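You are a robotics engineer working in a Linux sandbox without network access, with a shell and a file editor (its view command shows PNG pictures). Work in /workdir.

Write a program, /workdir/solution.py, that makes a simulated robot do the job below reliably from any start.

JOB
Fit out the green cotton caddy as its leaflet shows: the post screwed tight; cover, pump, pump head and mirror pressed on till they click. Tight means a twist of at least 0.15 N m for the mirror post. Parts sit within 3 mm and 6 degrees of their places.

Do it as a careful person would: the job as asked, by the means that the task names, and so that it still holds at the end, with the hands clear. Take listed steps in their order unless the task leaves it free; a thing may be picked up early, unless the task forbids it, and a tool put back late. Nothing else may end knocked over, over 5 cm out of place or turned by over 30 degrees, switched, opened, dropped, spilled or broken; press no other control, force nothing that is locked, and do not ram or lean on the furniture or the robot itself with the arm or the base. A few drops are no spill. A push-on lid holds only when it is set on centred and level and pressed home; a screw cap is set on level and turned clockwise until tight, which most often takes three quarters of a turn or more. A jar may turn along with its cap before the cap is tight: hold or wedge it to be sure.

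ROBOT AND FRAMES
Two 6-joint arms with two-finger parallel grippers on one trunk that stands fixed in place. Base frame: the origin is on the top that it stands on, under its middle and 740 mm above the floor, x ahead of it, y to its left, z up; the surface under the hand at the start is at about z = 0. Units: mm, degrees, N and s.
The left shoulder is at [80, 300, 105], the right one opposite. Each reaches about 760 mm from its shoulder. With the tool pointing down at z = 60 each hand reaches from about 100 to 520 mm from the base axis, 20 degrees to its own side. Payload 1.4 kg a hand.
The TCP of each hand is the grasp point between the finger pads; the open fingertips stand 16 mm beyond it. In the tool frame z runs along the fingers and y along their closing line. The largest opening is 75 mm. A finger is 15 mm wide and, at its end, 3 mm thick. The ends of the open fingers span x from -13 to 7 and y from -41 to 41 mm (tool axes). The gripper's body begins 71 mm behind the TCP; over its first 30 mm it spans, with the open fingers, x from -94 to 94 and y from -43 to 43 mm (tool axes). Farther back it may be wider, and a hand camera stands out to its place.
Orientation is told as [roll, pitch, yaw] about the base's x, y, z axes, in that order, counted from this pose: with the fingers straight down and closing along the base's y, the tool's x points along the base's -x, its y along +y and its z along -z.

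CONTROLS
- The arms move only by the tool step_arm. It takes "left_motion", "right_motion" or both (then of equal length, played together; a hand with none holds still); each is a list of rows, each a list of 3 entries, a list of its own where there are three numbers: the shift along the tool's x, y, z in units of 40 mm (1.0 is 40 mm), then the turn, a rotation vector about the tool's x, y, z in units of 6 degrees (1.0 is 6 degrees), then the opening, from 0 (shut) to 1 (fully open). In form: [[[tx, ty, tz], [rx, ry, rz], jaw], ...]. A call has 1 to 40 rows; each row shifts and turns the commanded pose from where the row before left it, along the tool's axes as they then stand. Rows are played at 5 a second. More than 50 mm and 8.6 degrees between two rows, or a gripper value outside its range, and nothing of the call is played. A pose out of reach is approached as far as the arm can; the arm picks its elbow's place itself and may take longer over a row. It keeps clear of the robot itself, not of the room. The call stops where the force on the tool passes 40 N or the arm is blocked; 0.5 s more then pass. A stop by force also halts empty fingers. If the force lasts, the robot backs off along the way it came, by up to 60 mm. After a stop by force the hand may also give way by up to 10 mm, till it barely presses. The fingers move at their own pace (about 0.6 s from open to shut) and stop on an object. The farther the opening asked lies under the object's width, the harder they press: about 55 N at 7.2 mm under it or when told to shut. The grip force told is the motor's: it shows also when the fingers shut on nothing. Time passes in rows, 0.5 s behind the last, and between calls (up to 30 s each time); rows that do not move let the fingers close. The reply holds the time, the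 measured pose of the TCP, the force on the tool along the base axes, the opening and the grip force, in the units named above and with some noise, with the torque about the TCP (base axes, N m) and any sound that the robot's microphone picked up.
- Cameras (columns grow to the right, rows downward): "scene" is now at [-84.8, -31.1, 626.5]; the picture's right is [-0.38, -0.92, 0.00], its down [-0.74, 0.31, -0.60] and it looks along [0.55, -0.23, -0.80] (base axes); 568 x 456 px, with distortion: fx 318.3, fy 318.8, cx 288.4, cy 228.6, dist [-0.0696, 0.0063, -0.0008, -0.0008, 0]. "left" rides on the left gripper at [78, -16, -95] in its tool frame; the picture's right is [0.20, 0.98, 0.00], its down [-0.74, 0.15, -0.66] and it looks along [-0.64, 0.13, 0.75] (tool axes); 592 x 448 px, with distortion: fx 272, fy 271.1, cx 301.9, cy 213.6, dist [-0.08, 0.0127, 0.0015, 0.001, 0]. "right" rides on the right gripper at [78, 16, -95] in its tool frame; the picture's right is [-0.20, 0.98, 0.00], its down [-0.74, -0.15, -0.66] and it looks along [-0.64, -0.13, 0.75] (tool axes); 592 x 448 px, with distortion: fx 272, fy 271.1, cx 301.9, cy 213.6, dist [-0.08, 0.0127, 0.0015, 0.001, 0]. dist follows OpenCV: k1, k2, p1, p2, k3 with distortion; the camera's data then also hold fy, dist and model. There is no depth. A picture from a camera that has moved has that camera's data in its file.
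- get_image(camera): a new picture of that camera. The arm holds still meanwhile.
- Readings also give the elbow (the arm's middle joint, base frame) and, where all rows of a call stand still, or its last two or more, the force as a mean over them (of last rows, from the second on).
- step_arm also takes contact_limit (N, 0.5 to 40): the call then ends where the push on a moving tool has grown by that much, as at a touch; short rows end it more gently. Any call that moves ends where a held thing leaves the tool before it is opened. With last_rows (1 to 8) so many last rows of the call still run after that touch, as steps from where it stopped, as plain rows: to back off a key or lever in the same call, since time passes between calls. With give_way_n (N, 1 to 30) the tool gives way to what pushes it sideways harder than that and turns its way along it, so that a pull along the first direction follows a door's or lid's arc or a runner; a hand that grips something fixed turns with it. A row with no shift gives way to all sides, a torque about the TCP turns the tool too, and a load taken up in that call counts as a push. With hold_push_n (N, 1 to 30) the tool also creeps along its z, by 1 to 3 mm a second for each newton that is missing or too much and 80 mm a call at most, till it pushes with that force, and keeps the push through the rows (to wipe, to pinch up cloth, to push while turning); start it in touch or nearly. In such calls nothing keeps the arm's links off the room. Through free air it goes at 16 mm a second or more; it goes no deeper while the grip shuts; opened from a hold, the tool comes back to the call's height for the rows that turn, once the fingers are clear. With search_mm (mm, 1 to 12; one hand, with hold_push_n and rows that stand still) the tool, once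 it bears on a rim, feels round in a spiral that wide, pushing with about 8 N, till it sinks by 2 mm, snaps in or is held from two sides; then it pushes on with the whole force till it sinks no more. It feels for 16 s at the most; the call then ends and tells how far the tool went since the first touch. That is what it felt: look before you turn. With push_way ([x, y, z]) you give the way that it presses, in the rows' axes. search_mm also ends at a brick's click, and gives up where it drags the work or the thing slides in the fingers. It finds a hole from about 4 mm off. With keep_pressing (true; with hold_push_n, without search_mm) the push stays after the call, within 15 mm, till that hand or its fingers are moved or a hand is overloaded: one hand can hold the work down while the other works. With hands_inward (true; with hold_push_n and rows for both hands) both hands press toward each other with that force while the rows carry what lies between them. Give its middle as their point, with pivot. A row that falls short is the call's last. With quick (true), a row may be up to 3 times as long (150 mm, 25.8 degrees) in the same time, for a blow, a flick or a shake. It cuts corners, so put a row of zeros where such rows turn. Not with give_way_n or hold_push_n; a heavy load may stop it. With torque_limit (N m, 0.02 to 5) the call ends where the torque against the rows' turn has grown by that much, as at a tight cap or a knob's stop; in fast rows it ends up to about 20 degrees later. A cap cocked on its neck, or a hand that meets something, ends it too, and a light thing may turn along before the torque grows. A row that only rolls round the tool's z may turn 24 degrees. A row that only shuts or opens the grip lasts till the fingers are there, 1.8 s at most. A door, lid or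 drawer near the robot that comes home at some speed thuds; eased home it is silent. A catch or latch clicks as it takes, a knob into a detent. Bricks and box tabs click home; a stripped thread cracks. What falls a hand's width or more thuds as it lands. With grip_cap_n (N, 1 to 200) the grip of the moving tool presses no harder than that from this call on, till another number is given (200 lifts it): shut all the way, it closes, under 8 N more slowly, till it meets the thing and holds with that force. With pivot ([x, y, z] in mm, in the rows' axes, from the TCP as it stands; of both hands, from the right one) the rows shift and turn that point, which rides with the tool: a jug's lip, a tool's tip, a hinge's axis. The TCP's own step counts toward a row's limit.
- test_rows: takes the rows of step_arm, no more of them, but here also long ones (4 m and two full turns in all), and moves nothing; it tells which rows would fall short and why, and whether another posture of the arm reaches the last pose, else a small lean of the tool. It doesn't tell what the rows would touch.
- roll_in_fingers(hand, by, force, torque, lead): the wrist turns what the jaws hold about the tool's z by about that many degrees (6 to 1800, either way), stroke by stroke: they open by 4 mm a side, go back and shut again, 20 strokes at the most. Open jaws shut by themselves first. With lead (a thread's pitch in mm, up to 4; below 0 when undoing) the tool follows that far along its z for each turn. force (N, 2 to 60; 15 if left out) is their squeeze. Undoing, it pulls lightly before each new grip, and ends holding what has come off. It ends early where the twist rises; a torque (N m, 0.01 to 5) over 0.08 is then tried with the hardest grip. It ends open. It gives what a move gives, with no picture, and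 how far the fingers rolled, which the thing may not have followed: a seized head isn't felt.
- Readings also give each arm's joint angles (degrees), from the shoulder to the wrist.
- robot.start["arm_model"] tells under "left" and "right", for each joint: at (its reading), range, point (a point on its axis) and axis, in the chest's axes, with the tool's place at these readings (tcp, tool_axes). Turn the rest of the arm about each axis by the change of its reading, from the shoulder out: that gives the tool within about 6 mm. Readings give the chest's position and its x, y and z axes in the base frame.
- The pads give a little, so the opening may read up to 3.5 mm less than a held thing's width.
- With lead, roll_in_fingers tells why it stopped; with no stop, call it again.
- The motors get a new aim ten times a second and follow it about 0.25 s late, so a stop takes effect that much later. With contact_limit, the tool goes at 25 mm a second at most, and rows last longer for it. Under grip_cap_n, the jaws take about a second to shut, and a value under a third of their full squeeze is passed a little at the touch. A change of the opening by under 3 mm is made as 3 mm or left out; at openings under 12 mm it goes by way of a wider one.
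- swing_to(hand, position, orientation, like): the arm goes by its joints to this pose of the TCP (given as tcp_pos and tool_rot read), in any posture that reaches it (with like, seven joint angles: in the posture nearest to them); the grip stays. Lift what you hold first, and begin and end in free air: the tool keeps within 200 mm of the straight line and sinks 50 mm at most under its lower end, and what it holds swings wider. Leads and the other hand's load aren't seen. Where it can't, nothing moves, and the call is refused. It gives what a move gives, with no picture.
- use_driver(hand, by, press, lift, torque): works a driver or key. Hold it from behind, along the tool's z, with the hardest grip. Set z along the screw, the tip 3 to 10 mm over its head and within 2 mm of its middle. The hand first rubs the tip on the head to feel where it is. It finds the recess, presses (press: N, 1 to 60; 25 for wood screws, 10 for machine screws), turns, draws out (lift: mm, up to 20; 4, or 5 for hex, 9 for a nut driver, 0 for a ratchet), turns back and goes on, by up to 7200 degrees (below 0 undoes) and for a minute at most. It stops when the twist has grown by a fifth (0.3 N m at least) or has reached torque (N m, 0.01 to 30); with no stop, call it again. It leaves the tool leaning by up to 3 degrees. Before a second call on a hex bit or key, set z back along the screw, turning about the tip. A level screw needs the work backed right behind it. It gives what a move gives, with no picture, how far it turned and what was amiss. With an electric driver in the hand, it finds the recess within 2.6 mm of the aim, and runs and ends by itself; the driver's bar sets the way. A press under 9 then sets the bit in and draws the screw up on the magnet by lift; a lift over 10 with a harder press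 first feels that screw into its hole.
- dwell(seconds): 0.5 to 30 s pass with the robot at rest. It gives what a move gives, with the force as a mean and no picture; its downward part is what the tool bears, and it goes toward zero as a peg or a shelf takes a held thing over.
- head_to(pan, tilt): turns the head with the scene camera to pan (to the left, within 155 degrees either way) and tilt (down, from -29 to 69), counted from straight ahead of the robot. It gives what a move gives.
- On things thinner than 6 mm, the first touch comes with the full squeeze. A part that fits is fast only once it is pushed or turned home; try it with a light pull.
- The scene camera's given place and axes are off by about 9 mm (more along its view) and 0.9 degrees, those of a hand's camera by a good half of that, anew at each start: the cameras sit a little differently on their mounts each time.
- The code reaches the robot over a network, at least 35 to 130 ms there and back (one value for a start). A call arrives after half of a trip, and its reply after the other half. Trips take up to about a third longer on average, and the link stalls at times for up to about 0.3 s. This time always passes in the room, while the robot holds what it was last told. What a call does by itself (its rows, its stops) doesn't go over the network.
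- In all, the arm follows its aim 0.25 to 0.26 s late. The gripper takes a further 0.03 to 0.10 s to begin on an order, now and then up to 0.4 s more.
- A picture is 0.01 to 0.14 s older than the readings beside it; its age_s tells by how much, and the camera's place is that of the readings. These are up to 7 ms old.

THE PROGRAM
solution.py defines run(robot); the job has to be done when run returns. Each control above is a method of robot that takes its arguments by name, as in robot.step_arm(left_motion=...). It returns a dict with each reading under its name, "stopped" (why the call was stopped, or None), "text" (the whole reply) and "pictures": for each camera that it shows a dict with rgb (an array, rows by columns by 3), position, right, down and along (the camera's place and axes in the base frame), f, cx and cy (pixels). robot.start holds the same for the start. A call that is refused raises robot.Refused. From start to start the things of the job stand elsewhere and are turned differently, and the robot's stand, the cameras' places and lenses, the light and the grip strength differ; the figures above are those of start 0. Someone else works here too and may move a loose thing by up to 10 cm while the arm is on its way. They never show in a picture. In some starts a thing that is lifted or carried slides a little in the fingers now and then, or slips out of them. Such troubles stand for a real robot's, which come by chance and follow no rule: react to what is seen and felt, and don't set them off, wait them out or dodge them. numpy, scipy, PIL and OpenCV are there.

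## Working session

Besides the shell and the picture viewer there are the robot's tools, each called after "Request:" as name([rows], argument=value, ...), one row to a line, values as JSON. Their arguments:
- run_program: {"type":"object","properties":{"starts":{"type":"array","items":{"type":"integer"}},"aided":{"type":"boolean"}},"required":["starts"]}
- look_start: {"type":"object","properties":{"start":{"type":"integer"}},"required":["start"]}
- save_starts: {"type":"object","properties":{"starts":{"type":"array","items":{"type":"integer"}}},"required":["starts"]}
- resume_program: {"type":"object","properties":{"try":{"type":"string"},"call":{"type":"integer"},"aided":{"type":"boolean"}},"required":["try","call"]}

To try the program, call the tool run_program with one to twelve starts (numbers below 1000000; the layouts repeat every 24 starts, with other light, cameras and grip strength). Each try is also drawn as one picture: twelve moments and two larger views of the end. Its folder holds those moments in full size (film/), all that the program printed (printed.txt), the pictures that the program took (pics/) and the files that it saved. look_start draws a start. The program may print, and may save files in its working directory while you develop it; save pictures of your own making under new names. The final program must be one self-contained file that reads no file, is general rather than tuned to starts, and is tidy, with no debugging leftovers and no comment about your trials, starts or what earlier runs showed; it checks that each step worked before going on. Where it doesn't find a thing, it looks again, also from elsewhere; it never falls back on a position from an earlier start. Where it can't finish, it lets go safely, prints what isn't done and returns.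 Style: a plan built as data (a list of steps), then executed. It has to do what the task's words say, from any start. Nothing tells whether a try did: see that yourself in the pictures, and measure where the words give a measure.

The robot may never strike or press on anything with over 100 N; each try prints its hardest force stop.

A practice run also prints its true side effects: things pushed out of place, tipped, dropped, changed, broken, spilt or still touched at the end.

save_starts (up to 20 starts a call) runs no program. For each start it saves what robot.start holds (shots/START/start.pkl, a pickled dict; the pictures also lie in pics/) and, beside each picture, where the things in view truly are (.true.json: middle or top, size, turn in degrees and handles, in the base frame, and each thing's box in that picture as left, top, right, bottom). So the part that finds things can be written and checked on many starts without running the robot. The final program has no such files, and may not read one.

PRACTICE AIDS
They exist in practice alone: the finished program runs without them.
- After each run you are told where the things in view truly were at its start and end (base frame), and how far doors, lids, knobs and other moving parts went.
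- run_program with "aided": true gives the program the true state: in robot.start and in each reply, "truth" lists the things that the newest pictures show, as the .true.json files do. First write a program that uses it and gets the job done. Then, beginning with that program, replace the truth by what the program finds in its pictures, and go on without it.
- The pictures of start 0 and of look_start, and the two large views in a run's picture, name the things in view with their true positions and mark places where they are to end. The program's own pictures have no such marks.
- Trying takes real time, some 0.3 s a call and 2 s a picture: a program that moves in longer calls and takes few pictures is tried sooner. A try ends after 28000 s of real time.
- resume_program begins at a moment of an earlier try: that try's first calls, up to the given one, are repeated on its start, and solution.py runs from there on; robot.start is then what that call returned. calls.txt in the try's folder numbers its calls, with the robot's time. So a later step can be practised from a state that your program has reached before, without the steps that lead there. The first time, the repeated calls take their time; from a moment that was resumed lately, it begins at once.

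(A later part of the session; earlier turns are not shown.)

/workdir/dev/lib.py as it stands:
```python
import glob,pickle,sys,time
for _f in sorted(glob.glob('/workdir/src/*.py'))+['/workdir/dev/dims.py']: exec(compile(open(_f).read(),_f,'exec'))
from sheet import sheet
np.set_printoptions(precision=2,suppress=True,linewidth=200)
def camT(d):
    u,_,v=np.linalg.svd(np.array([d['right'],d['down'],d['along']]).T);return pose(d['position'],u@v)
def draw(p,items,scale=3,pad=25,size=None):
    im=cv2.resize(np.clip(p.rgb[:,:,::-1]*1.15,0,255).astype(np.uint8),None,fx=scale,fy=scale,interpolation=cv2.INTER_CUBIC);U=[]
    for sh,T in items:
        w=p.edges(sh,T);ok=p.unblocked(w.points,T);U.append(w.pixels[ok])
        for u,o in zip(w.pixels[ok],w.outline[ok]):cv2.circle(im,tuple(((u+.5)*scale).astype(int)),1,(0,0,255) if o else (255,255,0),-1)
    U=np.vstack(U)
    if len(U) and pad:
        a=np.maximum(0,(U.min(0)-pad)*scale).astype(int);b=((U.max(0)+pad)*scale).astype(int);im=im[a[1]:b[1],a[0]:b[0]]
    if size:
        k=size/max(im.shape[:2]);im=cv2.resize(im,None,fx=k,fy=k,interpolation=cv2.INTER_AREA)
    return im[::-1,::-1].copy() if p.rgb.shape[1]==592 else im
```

Request:
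run_program(starts=[20,21,22,23,126,127,128,129,130,131,132,133], aided=false)

```text
start 20: the simulator could not run this start; take another

start 21: the program ran to its end; ended at 1114 s after 893 calls; force stops 0; side effects: none; picture: runs/052_start21/film.png
truly, at the start (base frame, mm): caddy base middle [235.0, -52.0, 16.0], turned -115.0 degrees; ring dish middle [383.0, -108.0, 7.0], turned -71.0 degrees; pad tube middle [283.0, 142.0, 39.0], turned -101.0 degrees; bud pot middle [445.0, 11.0, 20.0], turned -86.0 degrees; toner bottle middle [464.0, 193.0, 35.0], turned -62.0 degrees; cotton pad stack middle [159.0, 183.0, 15.0], turned -88.0 degrees; cotton pad stack middle [387.0, 222.0, 15.0], turned -79.0 degrees; cotton bud bundle middle [466.0, 94.0, 36.0], turned -109.0 degrees; tube lid middle [383.0, 132.0, 14.0], turned -84.0 degrees; face brush middle [322.0, -338.0, 78.0], turned -95.0 degrees; cream spatula middle [372.0, -342.0, 68.0], turned -5.0 degrees; mirror post middle [337.0, -247.0, 49.0], turned -101.0 degrees; toner pump middle [272.0, -334.0, 39.0], turned -95.0 degrees; bud cover middle [463.0, -137.0, 27.0], turned -89.0 degrees; pump head middle [456.0, -243.0, 11.0], turned -123.0 degrees; swivel mirror middle [429.0, -347.0, 84.0], turned -95.0 degrees
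truly, at the end (base frame, mm): caddy base middle [235.0, -52.0, 16.0], turned -115.0 degrees; ring dish middle [203.0, -148.0, 26.0], turned -41.0 degrees; pad tube middle [275.0, 35.0, 44.0], turned -113.0 degrees; bud pot middle [246.0, -27.0, 25.0], turned -124.0 degrees; toner bottle middle [220.0, -83.0, 40.0], turned -115.0 degrees; cotton pad stack middle [275.0, 36.0, 24.0], turned -28.0 degrees; cotton pad stack middle [276.0, 36.0, 54.0], turned -114.0 degrees; cotton bud bundle middle [245.0, -26.0, 45.0], turned -141.0 degrees; tube lid middle [275.0, 35.0, 90.0], turned -107.0 degrees; face brush middle [175.0, -112.0, 57.0], turned -44.0 degrees; cream spatula middle [160.0, -144.0, 47.0], turned 65.0 degrees; mirror post middle [204.0, -147.0, 72.0], turned -87.0 degrees; toner pump middle [220.0, -83.0, 58.0], turned -33.0 degrees; bud cover middle [246.0, -27.0, 62.0], turned -56.0 degrees; pump head middle [220.0, -83.0, 94.0], turned -79.0 degrees; swivel mirror middle [204.0, -147.0, 152.0], turned -116.0 degrees
Trying again: the left arm was stopped on its way.

start 22: the program ran to its end; ended at 1059 s after 1234 calls; force stops 0; side effects: none; picture: runs/052_start22/film.png
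truly, at the start (base frame, mm): caddy base middle [255.0, -60.0, 16.0], turned -90.0 degrees; ring dish middle [360.0, -95.0, 7.0], turned -101.0 degrees; pad tube middle [214.0, 142.0, 39.0], turned -84.0 degrees; bud pot middle [346.0, 58.0, 20.0], turned -81.0 degrees; toner bottle middle [486.0, 218.0, 35.0], turned -91.0 degrees; cotton pad stack middle [226.0, 233.0, 15.0], turned -70.0 degrees; cotton pad stack middle [341.0, 238.0, 15.0], turned -86.0 degrees; cotton bud bundle middle [436.0, 57.0, 36.0], turned -125.0 degrees; tube lid middle [356.0, 144.0, 14.0], turned -92.0 degrees; face brush middle [325.0, -345.0, 78.0], turned -77.0 degrees; cream spatula middle [373.0, -333.0, 68.0], turned 13.0 degrees; mirror post middle [318.0, -258.0, 49.0], turned -58.0 degrees; toner pump middle [276.0, -356.0, 39.0], turned -77.0 degrees; bud cover middle [449.0, -82.0, 27.0], turned -118.0 degrees; pump head middle [480.0, -200.0, 11.0], turned -76.0 degrees; swivel mirror middle [429.0, -320.0, 84.0], turned -77.0 degrees
truly, at the end (base frame, mm): caddy base middle [254.0, -60.0, 16.0], turned -91.0 degrees; ring dish middle [266.0, -160.0, 26.0], turned -101.0 degrees; pad tube middle [256.0, 37.0, 44.0], turned -90.0 degrees; bud pot middle [254.0, -33.0, 25.0], turned -117.0 degrees; toner bottle middle [253.0, -95.0, 40.0], turned 179.0 degrees; cotton pad stack middle [257.0, 38.0, 24.0], turned -102.0 degrees; cotton pad stack middle [256.0, 38.0, 54.0], turned -128.0 degrees; cotton bud bundle middle [254.0, -32.0, 45.0], turned -153.0 degrees; tube lid middle [256.0, 38.0, 90.0], turned -117.0 degrees; face brush middle [225.0, -139.0, 57.0], turned -18.0 degrees; cream spatula middle [224.0, -174.0, 47.0], turned 89.0 degrees; mirror post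 middle [266.0, -159.0, 71.0], turned 34.0 degrees; toner pump middle [253.0, -95.0, 58.0], turned -41.0 degrees; bud cover middle [254.0, -33.0, 62.0], turned -91.0 degrees; pump head middle [253.0, -95.0, 94.0], turned -25.0 degrees; swivel mirror middle [266.0, -159.0, 151.0], turned -91.0 degrees

start 23: the program ran to its end; ended at 1115 s after 1190 calls; force stops 0; side effects: none; picture: runs/052_start23/film.png
truly, at the start (base frame, mm): caddy base middle [225.0, -64.0, 16.0], turned -91.0 degrees; ring dish middle [340.0, -74.0, 7.0], turned -81.0 degrees; pad tube middle [228.0, 130.0, 39.0], turned -80.0 degrees; bud pot middle [451.0, -27.0, 20.0], turned -105.0 degrees; toner bottle middle [471.0, 179.0, 35.0], turned -105.0 degrees; cotton pad stack middle [228.0, 218.0, 15.0], turned -120.0 degrees; cotton pad stack middle [374.0, 219.0, 15.0], turned -88.0 degrees; cotton bud bundle middle [355.0, 21.0, 36.0], turned -66.0 degrees; tube lid middle [358.0, 136.0, 14.0], turned -87.0 degrees; face brush middle [360.0, -318.0, 78.0], turned -80.0 degrees; cream spatula middle [410.0, -311.0, 68.0], turned 10.0 degrees; mirror post middle [240.0, -269.0, 49.0], turned -103.0 degrees; toner pump middle [311.0, -326.0, 39.0], turned -80.0 degrees; bud cover middle [459.0, -133.0, 27.0], turned -83.0 degrees; pump head middle [453.0, -230.0, 11.0], turned -69.0 degrees; swivel mirror middle [466.0, -299.0, 84.0], turned -80.0 degrees
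truly, at the end (base frame, mm): caddy base middle [226.0, -64.0, 16.0], turned -91.0 degrees; ring dish middle [236.0, -163.0, 25.0], turned -52.0 degrees; pad tube middle [228.0, 33.0, 44.0], turned -94.0 degrees; bud pot middle [226.0, -36.0, 25.0], turned -82.0 degrees; toner bottle middle [225.0, -98.0, 40.0], turned 178.0 degrees; cotton pad stack middle [228.0, 33.0, 54.0], turned -155.0 degrees; cotton pad stack middle [228.0, 32.0, 24.0], turned -133.0 degrees; cotton bud bundle middle [226.0, -36.0, 45.0], turned -86.0 degrees; tube lid middle [228.0, 33.0, 90.0], turned -117.0 degrees; face brush middle [195.0, -142.0, 57.0], turned -28.0 degrees; cream spatula middle [195.0, -178.0, 47.0], turned 88.0 degrees; mirror post middle [236.0, -163.0, 71.0], turned -35.0 degrees; toner pump middle [225.0, -98.0, 58.0], turned -40.0 degrees; bud cover middle [226.0, -36.0, 62.0], turned -48.0 degrees; pump head middle [224.0, -98.0, 94.0], turned -60.0 degrees; swivel mirror middle [236.0, -163.0, 151.0], turned -92.0 degrees

start 126: the program ran to its end; ended at 1044 s after 1007 calls; force stops 0; side effects: none; picture: runs/052_start126/film.png
truly, at the start (base frame, mm): caddy base middle [248.0, -52.0, 16.0], turned -96.0 degrees; ring dish middle [420.0, -61.0, 7.0], turned -115.0 degrees; pad tube middle [251.0, 140.0, 39.0], turned -86.0 degrees; bud pot middle [366.0, 41.0, 20.0], turned -76.0 degrees; toner bottle middle [501.0, 185.0, 35.0], turned -67.0 degrees; cotton pad stack middle [150.0, 216.0, 15.0], turned -102.0 degrees; cotton pad stack middle [402.0, 221.0, 15.0], turned -106.0 degrees; cotton bud bundle middle [454.0, 101.0, 36.0], turned -68.0 degrees; tube lid middle [329.0, 142.0, 14.0], turned -84.0 degrees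; face brush middle [320.0, -340.0, 78.0], turned -95.0 degrees; cream spatula middle [370.0, -345.0, 68.0], turned -5.0 degrees; mirror post middle [184.0, -247.0, 49.0], turned -103.0 degrees; toner pump middle [270.0, -336.0, 39.0], turned -95.0 degrees; bud cover middle [380.0, -230.0, 27.0], turned -81.0 degrees; pump head middle [424.0, -160.0, 11.0], turned -87.0 degrees; swivel mirror middle [426.0, -350.0, 84.0], turned -95.0 degrees
truly, at the end (base frame, mm): caddy base middle [248.0, -52.0, 16.0], turned -96.0 degrees; ring dish middle [250.0, -152.0, 26.0], turned -110.0 degrees; pad tube middle [257.0, 44.0, 44.0], turned -98.0 degrees; bud pot middle [250.0, -24.0, 25.0], turned -97.0 degrees; toner bottle middle [244.0, -86.0, 40.0], turned 174.0 degrees; cotton pad stack middle [257.0, 44.0, 24.0], turned -170.0 degrees; cotton pad stack middle [256.0, 44.0, 54.0], turned -145.0 degrees; cotton bud bundle middle [249.0, -24.0, 45.0], turned -101.0 degrees; tube lid middle [257.0, 44.0, 90.0], turned -106.0 degrees; face brush middle [212.0, -128.0, 57.0], turned -37.0 degrees; cream spatula middle [209.0, -163.0, 47.0], turned 85.0 degrees; mirror post middle [251.0, -152.0, 71.0], turned 15.0 degrees; toner pump middle [244.0, -86.0, 58.0], turned -37.0 degrees; bud cover middle [250.0, -24.0, 62.0], turned -37.0 degrees; pump head middle [244.0, -86.0, 94.0], turned -58.0 degrees; swivel mirror middle [251.0, -152.0, 151.0], turned -96.0 degrees

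start 127: the program ran to its end; ended at 1180 s after 702 calls; force stops 0; side effects: none; picture: runs/052_start127/film.png
truly, at the start (base frame, mm): caddy base middle [280.0, -47.0, 16.0], turned -93.0 degrees; ring dish middle [385.0, -96.0, 7.0], turned -119.0 degrees; pad tube middle [201.0, 173.0, 39.0], turned -59.0 degrees; bud pot middle [440.0, -2.0, 20.0], turned -96.0 degrees; toner bottle middle [478.0, 171.0, 35.0], turned -71.0 degrees; cotton pad stack middle [295.0, 228.0, 15.0], turned -71.0 degrees; cotton pad stack middle [379.0, 225.0, 15.0], turned -64.0 degrees; cotton bud bundle middle [488.0, 81.0, 36.0], turned -101.0 degrees; tube lid middle [387.0, 109.0, 14.0], turned -124.0 degrees; face brush middle [378.0, -303.0, 78.0], turned -108.0 degrees; cream spatula middle [425.0, -319.0, 68.0], turned -18.0 degrees; mirror post middle [174.0, -223.0, 49.0], turned -109.0 degrees; toner pump middle [330.0, -288.0, 39.0], turned -108.0 degrees; bud cover middle [472.0, -105.0, 27.0], turned -87.0 degrees; pump head middle [381.0, -191.0, 11.0], turned -115.0 degrees; swivel mirror middle [480.0, -336.0, 84.0], turned -108.0 degrees
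truly, at the end (base frame, mm): caddy base middle [280.0, -48.0, 16.0], turned -93.0 degrees; ring dish middle [286.0, -147.0, 26.0], turned -118.0 degrees; pad tube middle [285.0, 49.0, 44.0], turned -33.0 degrees; bud pot middle [281.0, -20.0, 25.0], turned -82.0 degrees; toner bottle middle [277.0, -81.0, 40.0], turned 177.0 degrees; cotton pad stack middle [284.0, 48.0, 24.0], turned -99.0 degrees; cotton pad stack middle [284.0, 49.0, 54.0], turned -100.0 degrees; cotton bud bundle middle [281.0, -18.0, 45.0], turned -129.0 degrees; tube lid middle [284.0, 48.0, 90.0], turned -143.0 degrees; face brush middle [247.0, -125.0, 57.0], turned -64.0 degrees; cream spatula middle [245.0, -160.0, 47.0], turned 86.0 degrees; mirror post middle [287.0, -147.0, 71.0], turned 0.0 degrees; toner pump middle [277.0, -81.0, 58.0], turned -50.0 degrees; bud cover middle [281.0, -20.0, 62.0], turned -46.0 degrees; pump head middle [277.0, -81.0, 94.0], turned -90.0 degrees; swivel mirror middle [287.0, -147.0, 151.0], turned -93.0 degrees
Trying again: the right arm was stopped on its way.
Trying again: the tube is not where it was.

start 128: the program ran to its end; ended at 1071 s after 904 calls; force stops 0; side effects: none; picture: runs/052_start128/film.png
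truly, at the start (base frame, mm): caddy base middle [237.0, -57.0, 16.0], turned -112.0 degrees; ring dish middle [392.0, -71.0, 7.0], turned -95.0 degrees; pad tube middle [186.0, 138.0, 39.0], turned -67.0 degrees; bud pot middle [379.0, 54.0, 20.0], turned -87.0 degrees; toner bottle middle [479.0, 223.0, 35.0], turned -113.0 degrees; cotton pad stack middle [235.0, 220.0, 15.0], turned -92.0 degrees; cotton pad stack middle [409.0, 145.0, 15.0], turned -104.0 degrees; cotton bud bundle middle [466.0, 77.0, 36.0], turned -93.0 degrees; tube lid middle [288.0, 136.0, 14.0], turned -88.0 degrees; face brush middle [371.0, -329.0, 78.0], turned -70.0 degrees; cream spatula middle [418.0, -312.0, 68.0], turned 20.0 degrees; mirror post middle [250.0, -256.0, 49.0], turned -88.0 degrees; toner pump middle [324.0, -346.0, 39.0], turned -70.0 degrees; bud cover middle [469.0, -61.0, 27.0], turned -94.0 degrees; pump head middle [420.0, -138.0, 11.0], turned -122.0 degrees; swivel mirror middle [471.0, -293.0, 84.0], turned -70.0 degrees
truly, at the end (base frame, mm): caddy base middle [236.0, -57.0, 16.0], turned -112.0 degrees; ring dish middle [210.0, -154.0, 25.0], turned -70.0 degrees; pad tube middle [272.0, 33.0, 44.0], turned -68.0 degrees; bud pot middle [247.0, -31.0, 25.0], turned -95.0 degrees; toner bottle middle [223.0, -89.0, 40.0], turned 158.0 degrees; cotton pad stack middle [273.0, 32.0, 24.0], turned -113.0 degrees; cotton pad stack middle [273.0, 32.0, 54.0], turned -111.0 degrees; cotton bud bundle middle [246.0, -31.0, 45.0], turned -126.0 degrees; tube lid middle [272.0, 34.0, 90.0], turned -119.0 degrees; face brush middle [181.0, -120.0, 57.0], turned -22.0 degrees; cream spatula middle [168.0, -152.0, 47.0], turned 68.0 degrees; mirror post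 middle [211.0, -154.0, 71.0], turned 0.0 degrees; toner pump middle [223.0, -89.0, 58.0], turned -37.0 degrees; bud cover middle [247.0, -31.0, 62.0], turned -69.0 degrees; pump head middle [223.0, -89.0, 94.0], turned -94.0 degrees; swivel mirror middle [211.0, -154.0, 151.0], turned -113.0 degrees

start 129: the program ran to its end; ended at 1077 s after 744 calls; force stops 0; side effects: none; picture: runs/052_start129/film.png
truly, at the start (base frame, mm): caddy base middle [289.0, -153.0, 16.0], turned -88.0 degrees; ring dish middle [323.0, -340.0, 7.0], turned -97.0 degrees; pad tube middle [286.0, 49.0, 39.0], turned -88.0 degrees; bud pot middle [451.0, -154.0, 20.0], turned -85.0 degrees; toner bottle middle [452.0, 73.0, 35.0], turned -102.0 degrees; cotton pad stack middle [214.0, 132.0, 15.0], turned -61.0 degrees; cotton pad stack middle [343.0, 137.0, 15.0], turned -99.0 degrees; cotton bud bundle middle [472.0, -50.0, 36.0], turned -85.0 degrees; tube lid middle [373.0, 40.0, 14.0], turned -85.0 degrees; cream spatula middle [300.0, -434.0, 68.0], turned 6.0 degrees; mirror post middle [226.0, -340.0, 49.0], turned -65.0 degrees; toner pump middle [200.0, -445.0, 39.0], turned -84.0 degrees; bud cover middle [457.0, -229.0, 27.0], turned -93.0 degrees; pump head middle [408.0, -320.0, 11.0], turned -57.0 degrees; swivel mirror middle [356.0, -428.0, 84.0], turned -84.0 degrees; drawer divider middle [411.0, 276.0, 17.0], turned -90.0 degrees
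truly, at the end (base frame, mm): caddy base middle [289.0, -154.0, 16.0], turned -88.0 degrees; ring dish middle [304.0, -252.0, 26.0], turned -122.0 degrees; pad tube middle [285.0, -57.0, 44.0], turned -99.0 degrees; bud pot middle [288.0, -126.0, 25.0], turned -83.0 degrees; toner bottle middle [290.0, -187.0, 40.0], turned -178.0 degrees; cotton pad stack middle [285.0, -57.0, 24.0], turned -84.0 degrees; cotton pad stack middle [284.0, -56.0, 54.0], turned -127.0 degrees; cotton bud bundle middle [287.0, -127.0, 45.0], turned -64.0 degrees; tube lid middle [285.0, -57.0, 90.0], turned -103.0 degrees; face brush middle [263.0, -234.0, 57.0], turned 0.0 degrees; cream spatula middle [264.0, -268.0, 47.0], turned 92.0 degrees; mirror post middle [305.0, -252.0, 71.0], turned 29.0 degrees; toner pump middle [290.0, -187.0, 58.0], turned -57.0 degrees; bud cover middle [288.0, -126.0, 62.0], turned -50.0 degrees; pump head middle [290.0, -187.0, 94.0], turned -42.0 degrees; swivel mirror middle [305.0, -252.0, 151.0], turned -88.0 degrees

start 130: the program ran to its end; ended at 1074 s after 924 calls; force stops 0; side effects: none; picture: runs/052_start130/film.png
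truly, at the start (base frame, mm): caddy base middle [265.0, -53.0, 16.0], turned -85.0 degrees; ring dish middle [378.0, -96.0, 7.0], turned -89.0 degrees; pad tube middle [226.0, 140.0, 39.0], turned -70.0 degrees; bud pot middle [458.0, -42.0, 20.0], turned -80.0 degrees; toner bottle middle [485.0, 185.0, 35.0], turned -89.0 degrees; cotton pad stack middle [230.0, 244.0, 15.0], turned -82.0 degrees; cotton pad stack middle [318.0, 150.0, 15.0], turned -64.0 degrees; cotton bud bundle middle [413.0, 117.0, 36.0], turned -109.0 degrees; tube lid middle [373.0, 5.0, 14.0], turned -81.0 degrees; face brush middle [364.0, -311.0, 78.0], turned -104.0 degrees; cream spatula middle [412.0, -323.0, 68.0], turned -14.0 degrees; mirror post middle [198.0, -241.0, 49.0], turned -84.0 degrees; toner pump middle [315.0, -300.0, 39.0], turned -104.0 degrees; bud cover middle [468.0, -140.0, 27.0], turned -83.0 degrees; pump head middle [417.0, -220.0, 11.0], turned -79.0 degrees; swivel mirror middle [468.0, -336.0, 84.0], turned -104.0 degrees
truly, at the end (base frame, mm): caddy base middle [265.0, -53.0, 16.0], turned -85.0 degrees; ring dish middle [286.0, -151.0, 26.0], turned -89.0 degrees; pad tube middle [258.0, 44.0, 44.0], turned -77.0 degrees; bud pot middle [263.0, -25.0, 25.0], turned -56.0 degrees; toner bottle middle [268.0, -87.0, 40.0], turned -175.0 degrees; cotton pad stack middle [257.0, 44.0, 54.0], turned -83.0 degrees; cotton pad stack middle [257.0, 44.0, 24.0], turned -87.0 degrees; cotton bud bundle middle [263.0, -24.0, 45.0], turned -138.0 degrees; tube lid middle [257.0, 44.0, 90.0], turned -95.0 degrees; face brush middle [244.0, -134.0, 57.0], turned -45.0 degrees; cream spatula middle [247.0, -169.0, 47.0], turned 94.0 degrees; mirror post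 middle [286.0, -151.0, 71.0], turned 32.0 degrees; toner pump middle [268.0, -87.0, 58.0], turned -40.0 degrees; bud cover middle [263.0, -25.0, 62.0], turned -36.0 degrees; pump head middle [268.0, -87.0, 94.0], turned -46.0 degrees; swivel mirror middle [286.0, -151.0, 151.0], turned -85.0 degrees
Trying again: the pot has been moved.

start 131: the program ran to its end; ended at 1271 s after 822 calls; force stops 0; side effects: none; picture: runs/052_start131/film.png
truly, at the start (base frame, mm): caddy base middle [263.0, -58.0, 16.0], turned -96.0 degrees; ring dish middle [443.0, -67.0, 7.0], turned -60.0 degrees; pad tube middle [195.0, 141.0, 39.0], turned -99.0 degrees; bud pot middle [394.0, 39.0, 20.0], turned -90.0 degrees; toner bottle middle [449.0, 214.0, 35.0], turned -94.0 degrees; cotton pad stack middle [216.0, 260.0, 15.0], turned -103.0 degrees; cotton pad stack middle [367.0, 222.0, 15.0], turned -77.0 degrees; cotton bud bundle middle [472.0, 21.0, 36.0], turned -73.0 degrees; tube lid middle [369.0, 142.0, 14.0], turned -91.0 degrees; face brush middle [321.0, -326.0, 78.0], turned -109.0 degrees; cream spatula middle [368.0, -342.0, 68.0], turned -19.0 degrees; mirror post middle [239.0, -225.0, 49.0], turned -91.0 degrees; toner pump middle [274.0, -309.0, 39.0], turned -109.0 degrees; bud cover middle [382.0, -152.0, 27.0], turned -103.0 degrees; pump head middle [474.0, -200.0, 11.0], turned -99.0 degrees; swivel mirror middle [422.0, -361.0, 84.0], turned -109.0 degrees
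truly, at the end (base frame, mm): caddy base middle [264.0, -59.0, 16.0], turned -97.0 degrees; ring dish middle [265.0, -159.0, 25.0], turned -29.0 degrees; pad tube middle [274.0, 38.0, 44.0], turned -99.0 degrees; bud pot middle [266.0, -31.0, 25.0], turned -125.0 degrees; toner bottle middle [259.0, -93.0, 40.0], turned 174.0 degrees; cotton pad stack middle [273.0, 38.0, 54.0], turned -91.0 degrees; cotton pad stack middle [273.0, 37.0, 24.0], turned -110.0 degrees; cotton bud bundle middle [265.0, -31.0, 45.0], turned -97.0 degrees; tube lid middle [273.0, 38.0, 90.0], turned -113.0 degrees; face brush middle [321.0, -326.0, 78.0], turned -109.0 degrees; cream spatula middle [389.0, -349.0, 74.0], turned -20.0 degrees; mirror post middle [265.0, -158.0, 71.0], turned -22.0 degrees; toner pump middle [259.0, -93.0, 58.0], turned -47.0 degrees; bud cover middle [266.0, -31.0, 62.0], turned -75.0 degrees; pump head middle [259.0, -93.0, 94.0], turned -68.0 degrees; swivel mirror middle [422.0, -361.0, 84.0], turned -109.0 degrees
Trying again: the spatula does not go in.
Trying again: the fingers did not close on the spatula.
Trying again: the fingers did not close on the spatula.
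Trying again: the fingers did not close on the spatula.
Trying again: the fingers did not close on the spatula.
Not fitted: spatula, brush, mirror (the fingers did not close on the spatula).

start 132: the program ran to its end; ended at 325 s after 176 calls; force stops 0; side effects: cc post is still touched; picture: runs/052_start132/film.png
truly, at the start (base frame, mm): caddy base middle [279.0, -57.0, 16.0], turned -97.0 degrees; ring dish middle [452.0, -42.0, 7.0], turned -82.0 degrees; pad tube middle [214.0, 138.0, 39.0], turned -119.0 degrees; bud pot middle [387.0, 45.0, 20.0], turned -90.0 degrees; toner bottle middle [485.0, 163.0, 35.0], turned -71.0 degrees; cotton pad stack middle [226.0, 224.0, 15.0], turned -82.0 degrees; cotton pad stack middle [405.0, 146.0, 15.0], turned -115.0 degrees; cotton bud bundle middle [462.0, 71.0, 36.0], turned -91.0 degrees; tube lid middle [323.0, 136.0, 14.0], turned -88.0 degrees; face brush middle [334.0, -334.0, 78.0], turned -88.0 degrees; cream spatula middle [384.0, -335.0, 68.0], turned 2.0 degrees; mirror post middle [313.0, -254.0, 49.0], turned -68.0 degrees; toner pump middle [284.0, -335.0, 39.0], turned -88.0 degrees; bud cover middle [478.0, -154.0, 27.0], turned -94.0 degrees; pump head middle [473.0, -221.0, 11.0], turned -71.0 degrees; swivel mirror middle [441.0, -331.0, 84.0], turned -88.0 degrees
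truly, at the end (base frame, mm): caddy base middle [276.0, -54.0, 17.0], turned -99.0 degrees; ring dish middle [272.0, -154.0, 26.0], turned -84.0 degrees; pad tube middle [214.0, 138.0, 39.0], turned -119.0 degrees; bud pot middle [387.0, 45.0, 20.0], turned -90.0 degrees; toner bottle middle [485.0, 163.0, 35.0], turned -71.0 degrees; cotton pad stack middle [226.0, 224.0, 15.0], turned -82.0 degrees; cotton pad stack middle [405.0, 146.0, 15.0], turned -115.0 degrees; cotton bud bundle middle [462.0, 71.0, 36.0], turned -91.0 degrees; tube lid middle [323.0, 136.0, 14.0], turned -88.0 degrees; face brush middle [334.0, -334.0, 78.0], turned -88.0 degrees; cream spatula middle [384.0, -335.0, 68.0], turned 2.0 degrees; mirror post middle [274.0, -154.0, 76.0], turned 15.0 degrees; toner pump middle [284.0, -335.0, 39.0], turned -88.0 degrees; bud cover middle [478.0, -154.0, 27.0], turned -94.0 degrees; pump head middle [473.0, -221.0, 11.0], turned -71.0 degrees; swivel mirror middle [441.0, -331.0, 84.0], turned -88.0 degrees
Trying again: the caddy is not where it was.
Trying again: a pose is out of the right hand's reach.
Trying again: a pose is out of the right hand's reach.
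Trying again: a pose is out of the right hand's reach.
Trying again: a pose is out of the right hand's reach.
Not fitted: post, pot, bottle, tube, pads 1, pads 2, bundle, pump, cover, head, lid, spatula, brush, mirror (a pose is out of the right hand's reach).
The hands are not clear: a pose is out of the right hand's reach.

start 133: the program ran to its end; ended at 1047 s after 809 calls; force stops 0; side effects: none; picture: runs/052_start133/film.png
truly, at the start (base frame, mm): caddy base middle [254.0, -48.0, 16.0], turned -95.0 degrees; ring dish middle [364.0, -109.0, 7.0], turned -61.0 degrees; pad tube middle [286.0, 141.0, 39.0], turned -93.0 degrees; bud pot middle [440.0, 4.0, 20.0], turned -73.0 degrees; toner bottle middle [483.0, 191.0, 35.0], turned -105.0 degrees; cotton pad stack middle [183.0, 217.0, 15.0], turned -90.0 degrees; cotton pad stack middle [363.0, 234.0, 15.0], turned -87.0 degrees; cotton bud bundle middle [494.0, 123.0, 36.0], turned -75.0 degrees; tube lid middle [386.0, 122.0, 14.0], turned -74.0 degrees; face brush middle [386.0, -299.0, 78.0], turned -100.0 degrees; cream spatula middle [435.0, -307.0, 68.0], turned -3.0 degrees; mirror post middle [348.0, -237.0, 49.0], turned -99.0 degrees; toner pump middle [335.0, -301.0, 39.0], turned -93.0 degrees; bud cover middle [458.0, -86.0, 27.0], turned -105.0 degrees; pump head middle [411.0, -185.0, 11.0], turned -94.0 degrees; swivel mirror middle [492.0, -309.0, 84.0], turned -93.0 degrees
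truly, at the end (base frame, mm): caddy base middle [254.0, -48.0, 16.0], turned -96.0 degrees; ring dish middle [257.0, -148.0, 26.0], turned -56.0 degrees; pad tube middle [263.0, 48.0, 44.0], turned -110.0 degrees; bud pot middle [256.0, -20.0, 25.0], turned -94.0 degrees; toner bottle middle [250.0, -82.0, 40.0], turned 174.0 degrees; cotton pad stack middle [262.0, 48.0, 24.0], turned -42.0 degrees; cotton pad stack middle [262.0, 49.0, 54.0], turned -134.0 degrees; cotton bud bundle middle [256.0, -21.0, 45.0], turned -113.0 degrees; tube lid middle [262.0, 48.0, 90.0], turned -96.0 degrees; face brush middle [218.0, -124.0, 57.0], turned -51.0 degrees; cream spatula middle [215.0, -158.0, 47.0], turned 84.0 degrees; mirror post middle [257.0, -148.0, 71.0], turned -25.0 degrees; toner pump middle [250.0, -82.0, 58.0], turned -45.0 degrees; bud cover middle [256.0, -20.0, 62.0], turned -78.0 degrees; pump head middle [250.0, -82.0, 94.0], turned -63.0 degrees; swivel mirror middle [257.0, -148.0, 151.0], turned -96.0 degrees
```

```bash
cd /workdir; ls runs/052_start132 runs/052_start132/pics | head -80; tail -32 runs/052_start132/calls.txt | cut -c1-260; cat dev/x3.py | head -60; cat dev/resume.py
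```

```text
runs/052_start132:
calls.txt
film
film.png
pics
printed.txt
solution.py

runs/052_start132/pics:
000_left.json
000_left.png
000_right.json
000_right.png
000_scene.json
000_scene.png
010_scene.json
010_scene.png
016_right.json
016_right.png
023_right.json
023_right.png
028_right.json
028_right.png
034_right.json
034_right.png
038_right.json
038_right.png
044_right.json
044_right.png
050_right.json
050_right.png
054_right.json
054_right.png
058_right.json
058_right.png
064_right.json
064_right.png
073_left.json
073_left.png
077_left.json
077_left.png
081_left.json
081_left.png
086_left.json
086_left.png
092_left.json
092_left.png
096_left.json
096_left.png
101_left.json
101_left.png
107_left.json
107_left.png
111_left.json
111_left.png
114_left.json
114_left.png
121_scene.json
121_scene.png
122_right.json
122_right.png
124_right.json
124_right.png
126_right.json
126_right.png
127_scene.json
127_scene.png
131_right.json
131_right.png
133_right.json
133_right.png
136_right.json
136_right.png
139_right.json
139_right.png
146_right.json
146_right.png
152_scene.json
152_scene.png
153_right.json
145 285.1 s step_arm
146 286.3 s step_arm
147 287.4 s step_arm
148 288.6 s step_arm
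149 288.7 s get_image
150 290.8 s step_arm
151 292.6 s step_arm
152 292.7 s get_image
153 294.7 s step_arm
154 296.5 s step_arm
155 296.6 s get_image
156 298.8 s step_arm
157 300.6 s step_arm
158 300.8 s get_image
159 303.0 s step_arm
160 304.8 s step_arm
161 304.9 s get_image
162 307.1 s step_arm
163 308.9 s step_arm
164 309.1 s get_image
165 311.2 s step_arm
166 313.1 s step_arm
167 313.3 s get_image
168 315.2 s step_arm
169 317.0 s step_arm
170 317.1 s get_image
171 319.3 s step_arm
172 321.1 s step_arm
173 321.2 s get_image
174 323.3 s step_arm
175 325.1 s step_arm
176 325.2 s get_image
_do=Job.do
def _logged_do(job,step):
    STATE['quiet']=[a for a,v in NAMES.items() if v==kind(step.part)][0];k=PLAN.index(step)
    if k not in LOG.get('snaps',{}):snapshot(job,k)
    _do(job,step)
    tp=true_poses(STATE['last'] or []);C=dict(tp).get('caddy')
    if C is not None: log('  true',[(twist(inv(C)@T)[:3],t['tilt']) for (n,T),t in zip(tp,[t for t in STATE['last'] if t['name'] in NAMES]) if n==kind(step.part)])
Job.do=_logged_do
def main(robot):
    job,first=restore(robot)
    if job is None:return true_run(robot)
    for step in PLAN[first:globals().get('LAST',15)]:job.persist(job.do,step)
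    job.stand_back()
# resume.py run:k[@time] ...: appends the snapshots to solution.py and prints the calls to resume from
import sys,pickle,zlib,base64
S=[]
for a in sys.argv[1:]:
    r,k=a.split(':');k,*t=k.split('@');s=pickle.load(open(f'/workdir/runs/{r}/log.pkl','rb'))['snaps'][int(k)];S.append(s)
    import re;t=float(t[0]) if t else float(re.search(r'\[\d+ (\d+)\] SNAP %s\n'%k,open(f'/workdir/runs/{r}/out.txt').read())[1])
    rows=[l.split() for l in open(f'/workdir/runs/{r}/calls.txt') if l[0].isdigit()];print(r,[' '.join(x) for x in rows if abs(float(x[1])-t)<1.1])
open('/workdir/solution.py','a').write('\nRESUME=%r\n'%base64.b64encode(zlib.compress(pickle.dumps(S))))
```

View /workdir/runs/052_start132/film.png

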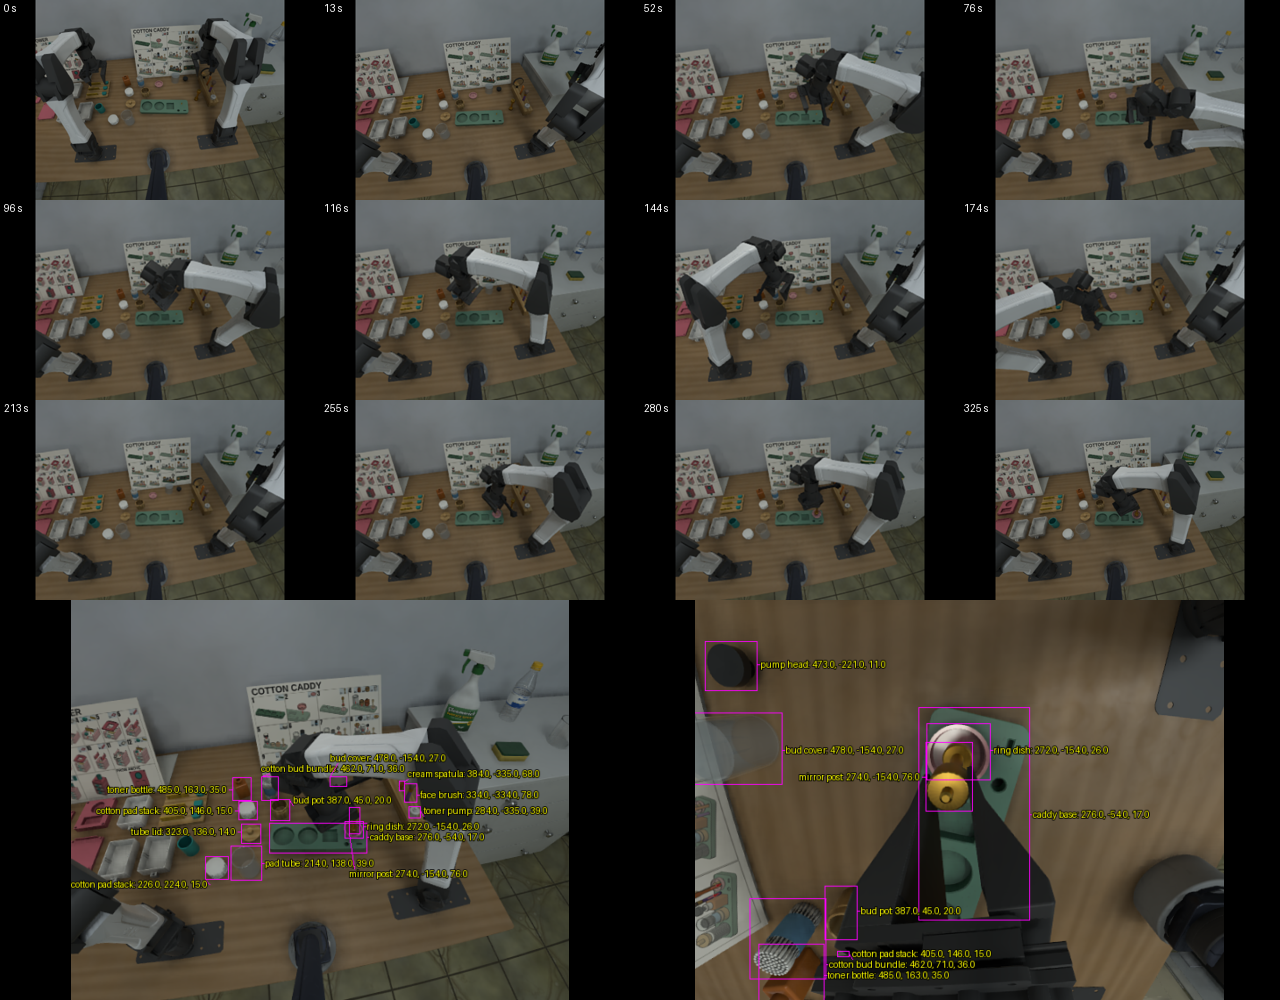

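```bash
cd /workdir; cp solution.py /workdir/dev/final_052.py; cp -r src src_052; dev/build.sh dev/x3.py; cat dev/build.sh; cat dev/show.py; sed -n 125,146p runs/052_start132/calls.txt | tr '\n' ';'; ls runs/052_start132/pics/*.png | tail -22 | xargs -n1 basename | tr '\n' ' '
```

```text
#!/bin/bash
# build.sh [extra dev file]: solution.py = sources (+ hooks + the dev file)
cd /workdir
if [ -z "$1" ]; then cat src/*.py > solution.py; else
 { cat src/*.py; echo; echo 'true_run=globals().get("run")'; sed -n '/^NAMES=/,$p' dev/dims.py; cat dev/hooks.py "$@"; } > solution.py; fi
python -c "import ast;ast.parse(open('solution.py').read())"
# show.py run call[:name] ... : the fits of those calls drawn on their pictures
from lib import *
def load(run): return pickle.load(open(f'/workdir/runs/{run}/log.pkl','rb'))
def pic(L,d):
    P=L['pics'][d['id']];p=Picture(dict(P['data'],rgb=cv2.imdecode(P['data']['rgb'],1)),d["camera"],d["gain"]);p.blockers=d['blockers'].astype(float);p.tool=d['tool'];p.truth=P['truth'];return p
def mosaic(ims,cols,out):
    h=max(i.shape[0] for i in ims);w=max(i.shape[1] for i in ims);M=np.zeros((h*((len(ims)+cols-1)//cols),w*cols,3),np.uint8)
    for k,i in enumerate(ims):M[k//cols*h:k//cols*h+i.shape[0],k%cols*w:k%cols*w+i.shape[1]]=i
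    cv2.imwrite('/workdir/v/'+out,M)
if __name__=='__main__':
    L=load(sys.argv[1]);ims=[];size=640 if len(sys.argv)<7 else 440
    for a in sys.argv[2:]:
        n,*nm=a.split(':');F={f['name']:f for f in L['fits'] if f['n']==int(n) and (not nm or f['name'] in nm)}
        if not F:
            P=next(p for p in L['pics'] if p['n']==int(n));im=cv2.imdecode(P['data']['rgb'],1)[:,:,::-1];im=im[::-1,::-1] if im.shape[1]==592 else im
            im=cv2.resize(im,None,fx=size/592,fy=size/592)
        else:
            f=list(F.values())[-1];p=pic(L,f['pics'][0])
            if len(F)>1:p.blockers=p.blockers[:10]
            im=draw(p,[(SHAPES[k],g['match'][0]) for k,g in F.items()],3,25 if nm else 0,size)
        im=np.ascontiguousarray(im);cv2.putText(im,a,(4,14),0,.5,(0,255,255));ims.append(im)
    mosaic(ims,2 if len(ims)<5 else 3,'s.png')
125 258.7 s step_arm;126 258.9 s get_image;127 260.4 s get_image;128 261.9 s step_arm;129 262.0 s get_image;130 264.3 s step_arm;131 264.4 s get_image;132 264.7 s get_image;133 267.8 s step_arm;134 269.0 s step_arm;135 270.0 s step_arm;136 270.1 s get_image;137 276.3 s step_arm;138 276.4 s get_image;139 278.4 s step_arm;140 278.5 s get_image;141 280.5 s step_arm;142 282.3 s step_arm;143 282.4 s get_image;144 283.9 s step_arm;145 285.1 s step_arm;146 286.3 s step_arm;136_right.png 139_right.png 146_right.png 152_scene.png 153_right.png 155_right.png 157_right.png 158_scene.png 162_right.png 164_right.png 166_right.png 170_right.png 176_right.png 179_right.png 183_right.png 186_right.png 189_right.png 192_right.png 196_right.png 199_right.png 202_right.png 205_right.png 
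```

Request:
run_program(starts=[132,131,21,127], aided=true)

```text
start 132: the program ran to its end; ended at 1071 s after 697 calls; force stops 0; side effects: none; picture: runs/053_start132/film.png
truly, at the start (base frame, mm): caddy base middle [279.0, -57.0, 16.0], turned -97.0 degrees; ring dish middle [452.0, -42.0, 7.0], turned -82.0 degrees; pad tube middle [214.0, 138.0, 39.0], turned -119.0 degrees; bud pot middle [387.0, 45.0, 20.0], turned -90.0 degrees; toner bottle middle [485.0, 163.0, 35.0], turned -71.0 degrees; cotton pad stack middle [226.0, 224.0, 15.0], turned -82.0 degrees; cotton pad stack middle [405.0, 146.0, 15.0], turned -115.0 degrees; cotton bud bundle middle [462.0, 71.0, 36.0], turned -91.0 degrees; tube lid middle [323.0, 136.0, 14.0], turned -88.0 degrees; face brush middle [334.0, -334.0, 78.0], turned -88.0 degrees; cream spatula middle [384.0, -335.0, 68.0], turned 2.0 degrees; mirror post middle [313.0, -254.0, 49.0], turned -68.0 degrees; toner pump middle [284.0, -335.0, 39.0], turned -88.0 degrees; bud cover middle [478.0, -154.0, 27.0], turned -94.0 degrees; pump head middle [473.0, -221.0, 11.0], turned -71.0 degrees; swivel mirror middle [441.0, -331.0, 84.0], turned -88.0 degrees
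truly, at the end (base frame, mm): caddy base middle [279.0, -57.0, 16.0], turned -97.0 degrees; ring dish middle [279.0, -157.0, 25.0], turned -82.0 degrees; pad tube middle [292.0, 39.0, 44.0], turned -122.0 degrees; bud pot middle [283.0, -29.0, 25.0], turned -72.0 degrees; toner bottle middle [274.0, -90.0, 40.0], turned 172.0 degrees; cotton pad stack middle [292.0, 38.0, 54.0], turned -105.0 degrees; cotton pad stack middle [291.0, 38.0, 24.0], turned -125.0 degrees; cotton bud bundle middle [283.0, -29.0, 45.0], turned -117.0 degrees; tube lid middle [292.0, 39.0, 90.0], turned -106.0 degrees; face brush middle [241.0, -131.0, 57.0], turned -38.0 degrees; cream spatula middle [236.0, -166.0, 47.0], turned 82.0 degrees; mirror post middle [279.0, -157.0, 71.0], turned 12.0 degrees; toner pump middle [274.0, -90.0, 58.0], turned -50.0 degrees; bud cover middle [283.0, -29.0, 62.0], turned -62.0 degrees; pump head middle [274.0, -90.0, 94.0], turned -37.0 degrees; swivel mirror middle [279.0, -157.0, 151.0], turned -97.0 degrees

start 131: the program ran to its end; ended at 1102 s after 705 calls; force stops 0; side effects: none; picture: runs/053_start131/film.png
truly, at the start (base frame, mm): caddy base middle [263.0, -58.0, 16.0], turned -96.0 degrees; ring dish middle [443.0, -67.0, 7.0], turned -60.0 degrees; pad tube middle [195.0, 141.0, 39.0], turned -99.0 degrees; bud pot middle [394.0, 39.0, 20.0], turned -90.0 degrees; toner bottle middle [449.0, 214.0, 35.0], turned -94.0 degrees; cotton pad stack middle [216.0, 260.0, 15.0], turned -103.0 degrees; cotton pad stack middle [367.0, 222.0, 15.0], turned -77.0 degrees; cotton bud bundle middle [472.0, 21.0, 36.0], turned -73.0 degrees; tube lid middle [369.0, 142.0, 14.0], turned -91.0 degrees;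 face brush middle [321.0, -326.0, 78.0], turned -109.0 degrees; cream spatula middle [368.0, -342.0, 68.0], turned -19.0 degrees; mirror post middle [239.0, -225.0, 49.0], turned -91.0 degrees; toner pump middle [274.0, -309.0, 39.0], turned -109.0 degrees; bud cover middle [382.0, -152.0, 27.0], turned -103.0 degrees; pump head middle [474.0, -200.0, 11.0], turned -99.0 degrees; swivel mirror middle [422.0, -361.0, 84.0], turned -109.0 degrees
truly, at the end (base frame, mm): caddy base middle [263.0, -59.0, 16.0], turned -97.0 degrees; ring dish middle [264.0, -159.0, 26.0], turned -29.0 degrees; pad tube middle [274.0, 38.0, 44.0], turned -103.0 degrees; bud pot middle [266.0, -30.0, 25.0], turned -124.0 degrees; toner bottle middle [260.0, -93.0, 40.0], turned 173.0 degrees; cotton pad stack middle [274.0, 36.0, 54.0], turned -81.0 degrees; cotton pad stack middle [274.0, 39.0, 24.0], turned -104.0 degrees; cotton bud bundle middle [265.0, -30.0, 45.0], turned -96.0 degrees; tube lid middle [273.0, 38.0, 90.0], turned -113.0 degrees; face brush middle [226.0, -134.0, 57.0], turned -61.0 degrees; cream spatula middle [223.0, -169.0, 47.0], turned 83.0 degrees; mirror post middle [265.0, -158.0, 71.0], turned -6.0 degrees; toner pump middle [260.0, -93.0, 58.0], turned -47.0 degrees; bud cover middle [266.0, -30.0, 62.0], turned -76.0 degrees; pump head middle [260.0, -93.0, 94.0], turned -68.0 degrees; swivel mirror middle [265.0, -158.0, 151.0], turned -96.0 degrees
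Trying again: the bottle has been moved.

start 21: the program ran to its end; ended at 1168 s after 1030 calls; force stops 0; side effects: none; picture: runs/053_start21/film.png
truly, at the start (base frame, mm): caddy base middle [235.0, -52.0, 16.0], turned -115.0 degrees; ring dish middle [383.0, -108.0, 7.0], turned -71.0 degrees; pad tube middle [283.0, 142.0, 39.0], turned -101.0 degrees; bud pot middle [445.0, 11.0, 20.0], turned -86.0 degrees; toner bottle middle [464.0, 193.0, 35.0], turned -62.0 degrees; cotton pad stack middle [159.0, 183.0, 15.0], turned -88.0 degrees; cotton pad stack middle [387.0, 222.0, 15.0], turned -79.0 degrees; cotton bud bundle middle [466.0, 94.0, 36.0], turned -109.0 degrees; tube lid middle [383.0, 132.0, 14.0], turned -84.0 degrees; face brush middle [322.0, -338.0, 78.0], turned -95.0 degrees; cream spatula middle [372.0, -342.0, 68.0], turned -5.0 degrees; mirror post middle [337.0, -247.0, 49.0], turned -101.0 degrees; toner pump middle [272.0, -334.0, 39.0], turned -95.0 degrees; bud cover middle [463.0, -137.0, 27.0], turned -89.0 degrees; pump head middle [456.0, -243.0, 11.0], turned -123.0 degrees; swivel mirror middle [429.0, -347.0, 84.0], turned -95.0 degrees
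truly, at the end (base frame, mm): caddy base middle [235.0, -53.0, 16.0], turned -115.0 degrees; ring dish middle [203.0, -148.0, 26.0], turned -41.0 degrees; pad tube middle [275.0, 35.0, 44.0], turned -115.0 degrees; bud pot middle [246.0, -28.0, 25.0], turned -70.0 degrees; toner bottle middle [219.0, -84.0, 40.0], turned -115.0 degrees; cotton pad stack middle [275.0, 36.0, 24.0], turned -28.0 degrees; cotton pad stack middle [274.0, 34.0, 54.0], turned -115.0 degrees; cotton bud bundle middle [244.0, -28.0, 45.0], turned -141.0 degrees; tube lid middle [275.0, 35.0, 90.0], turned -107.0 degrees; face brush middle [176.0, -112.0, 57.0], turned -44.0 degrees; cream spatula middle [160.0, -144.0, 47.0], turned 65.0 degrees; mirror post middle [204.0, -148.0, 71.0], turned -6.0 degrees; toner pump middle [219.0, -84.0, 58.0], turned -32.0 degrees; bud cover middle [246.0, -28.0, 62.0], turned -56.0 degrees; pump head middle [219.0, -84.0, 94.0], turned -78.0 degrees; swivel mirror middle [204.0, -148.0, 151.0], turned -115.0 degrees
Trying again: the pot has been moved.

start 127: the program ran to its end; ended at 1119 s after 694 calls; force stops 0; side effects: none; picture: runs/053_start127/film.png
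truly, at the start (base frame, mm): caddy base middle [280.0, -47.0, 16.0], turned -93.0 degrees; ring dish middle [385.0, -96.0, 7.0], turned -119.0 degrees; pad tube middle [201.0, 173.0, 39.0], turned -59.0 degrees; bud pot middle [440.0, -2.0, 20.0], turned -96.0 degrees; toner bottle middle [478.0, 171.0, 35.0], turned -71.0 degrees; cotton pad stack middle [295.0, 228.0, 15.0], turned -71.0 degrees; cotton pad stack middle [379.0, 225.0, 15.0], turned -64.0 degrees; cotton bud bundle middle [488.0, 81.0, 36.0], turned -101.0 degrees; tube lid middle [387.0, 109.0, 14.0], turned -124.0 degrees; face brush middle [378.0, -303.0, 78.0], turned -108.0 degrees; cream spatula middle [425.0, -319.0, 68.0], turned -18.0 degrees; mirror post middle [174.0, -223.0, 49.0], turned -109.0 degrees; toner pump middle [330.0, -288.0, 39.0], turned -108.0 degrees; bud cover middle [472.0, -105.0, 27.0], turned -87.0 degrees; pump head middle [381.0, -191.0, 11.0], turned -115.0 degrees; swivel mirror middle [480.0, -336.0, 84.0], turned -108.0 degrees
truly, at the end (base frame, mm): caddy base middle [280.0, -48.0, 16.0], turned -94.0 degrees; ring dish middle [286.0, -147.0, 26.0], turned -117.0 degrees; pad tube middle [285.0, 49.0, 44.0], turned -44.0 degrees; bud pot middle [281.0, -20.0, 25.0], turned -82.0 degrees; toner bottle middle [277.0, -82.0, 40.0], turned 176.0 degrees; cotton pad stack middle [285.0, 50.0, 54.0], turned -101.0 degrees; cotton pad stack middle [285.0, 50.0, 24.0], turned -98.0 degrees; cotton bud bundle middle [281.0, -20.0, 45.0], turned -129.0 degrees; tube lid middle [285.0, 49.0, 90.0], turned -142.0 degrees; face brush middle [247.0, -125.0, 57.0], turned -64.0 degrees; cream spatula middle [244.0, -160.0, 47.0], turned 86.0 degrees; mirror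 post middle [287.0, -147.0, 71.0], turned 5.0 degrees; toner pump middle [277.0, -82.0, 58.0], turned -50.0 degrees; bud cover middle [281.0, -20.0, 62.0], turned -46.0 degrees; pump head middle [277.0, -82.0, 94.0], turned -89.0 degrees; swivel mirror middle [287.0, -147.0, 151.0], turned -94.0 degrees
Trying again: the tube has been moved.
```

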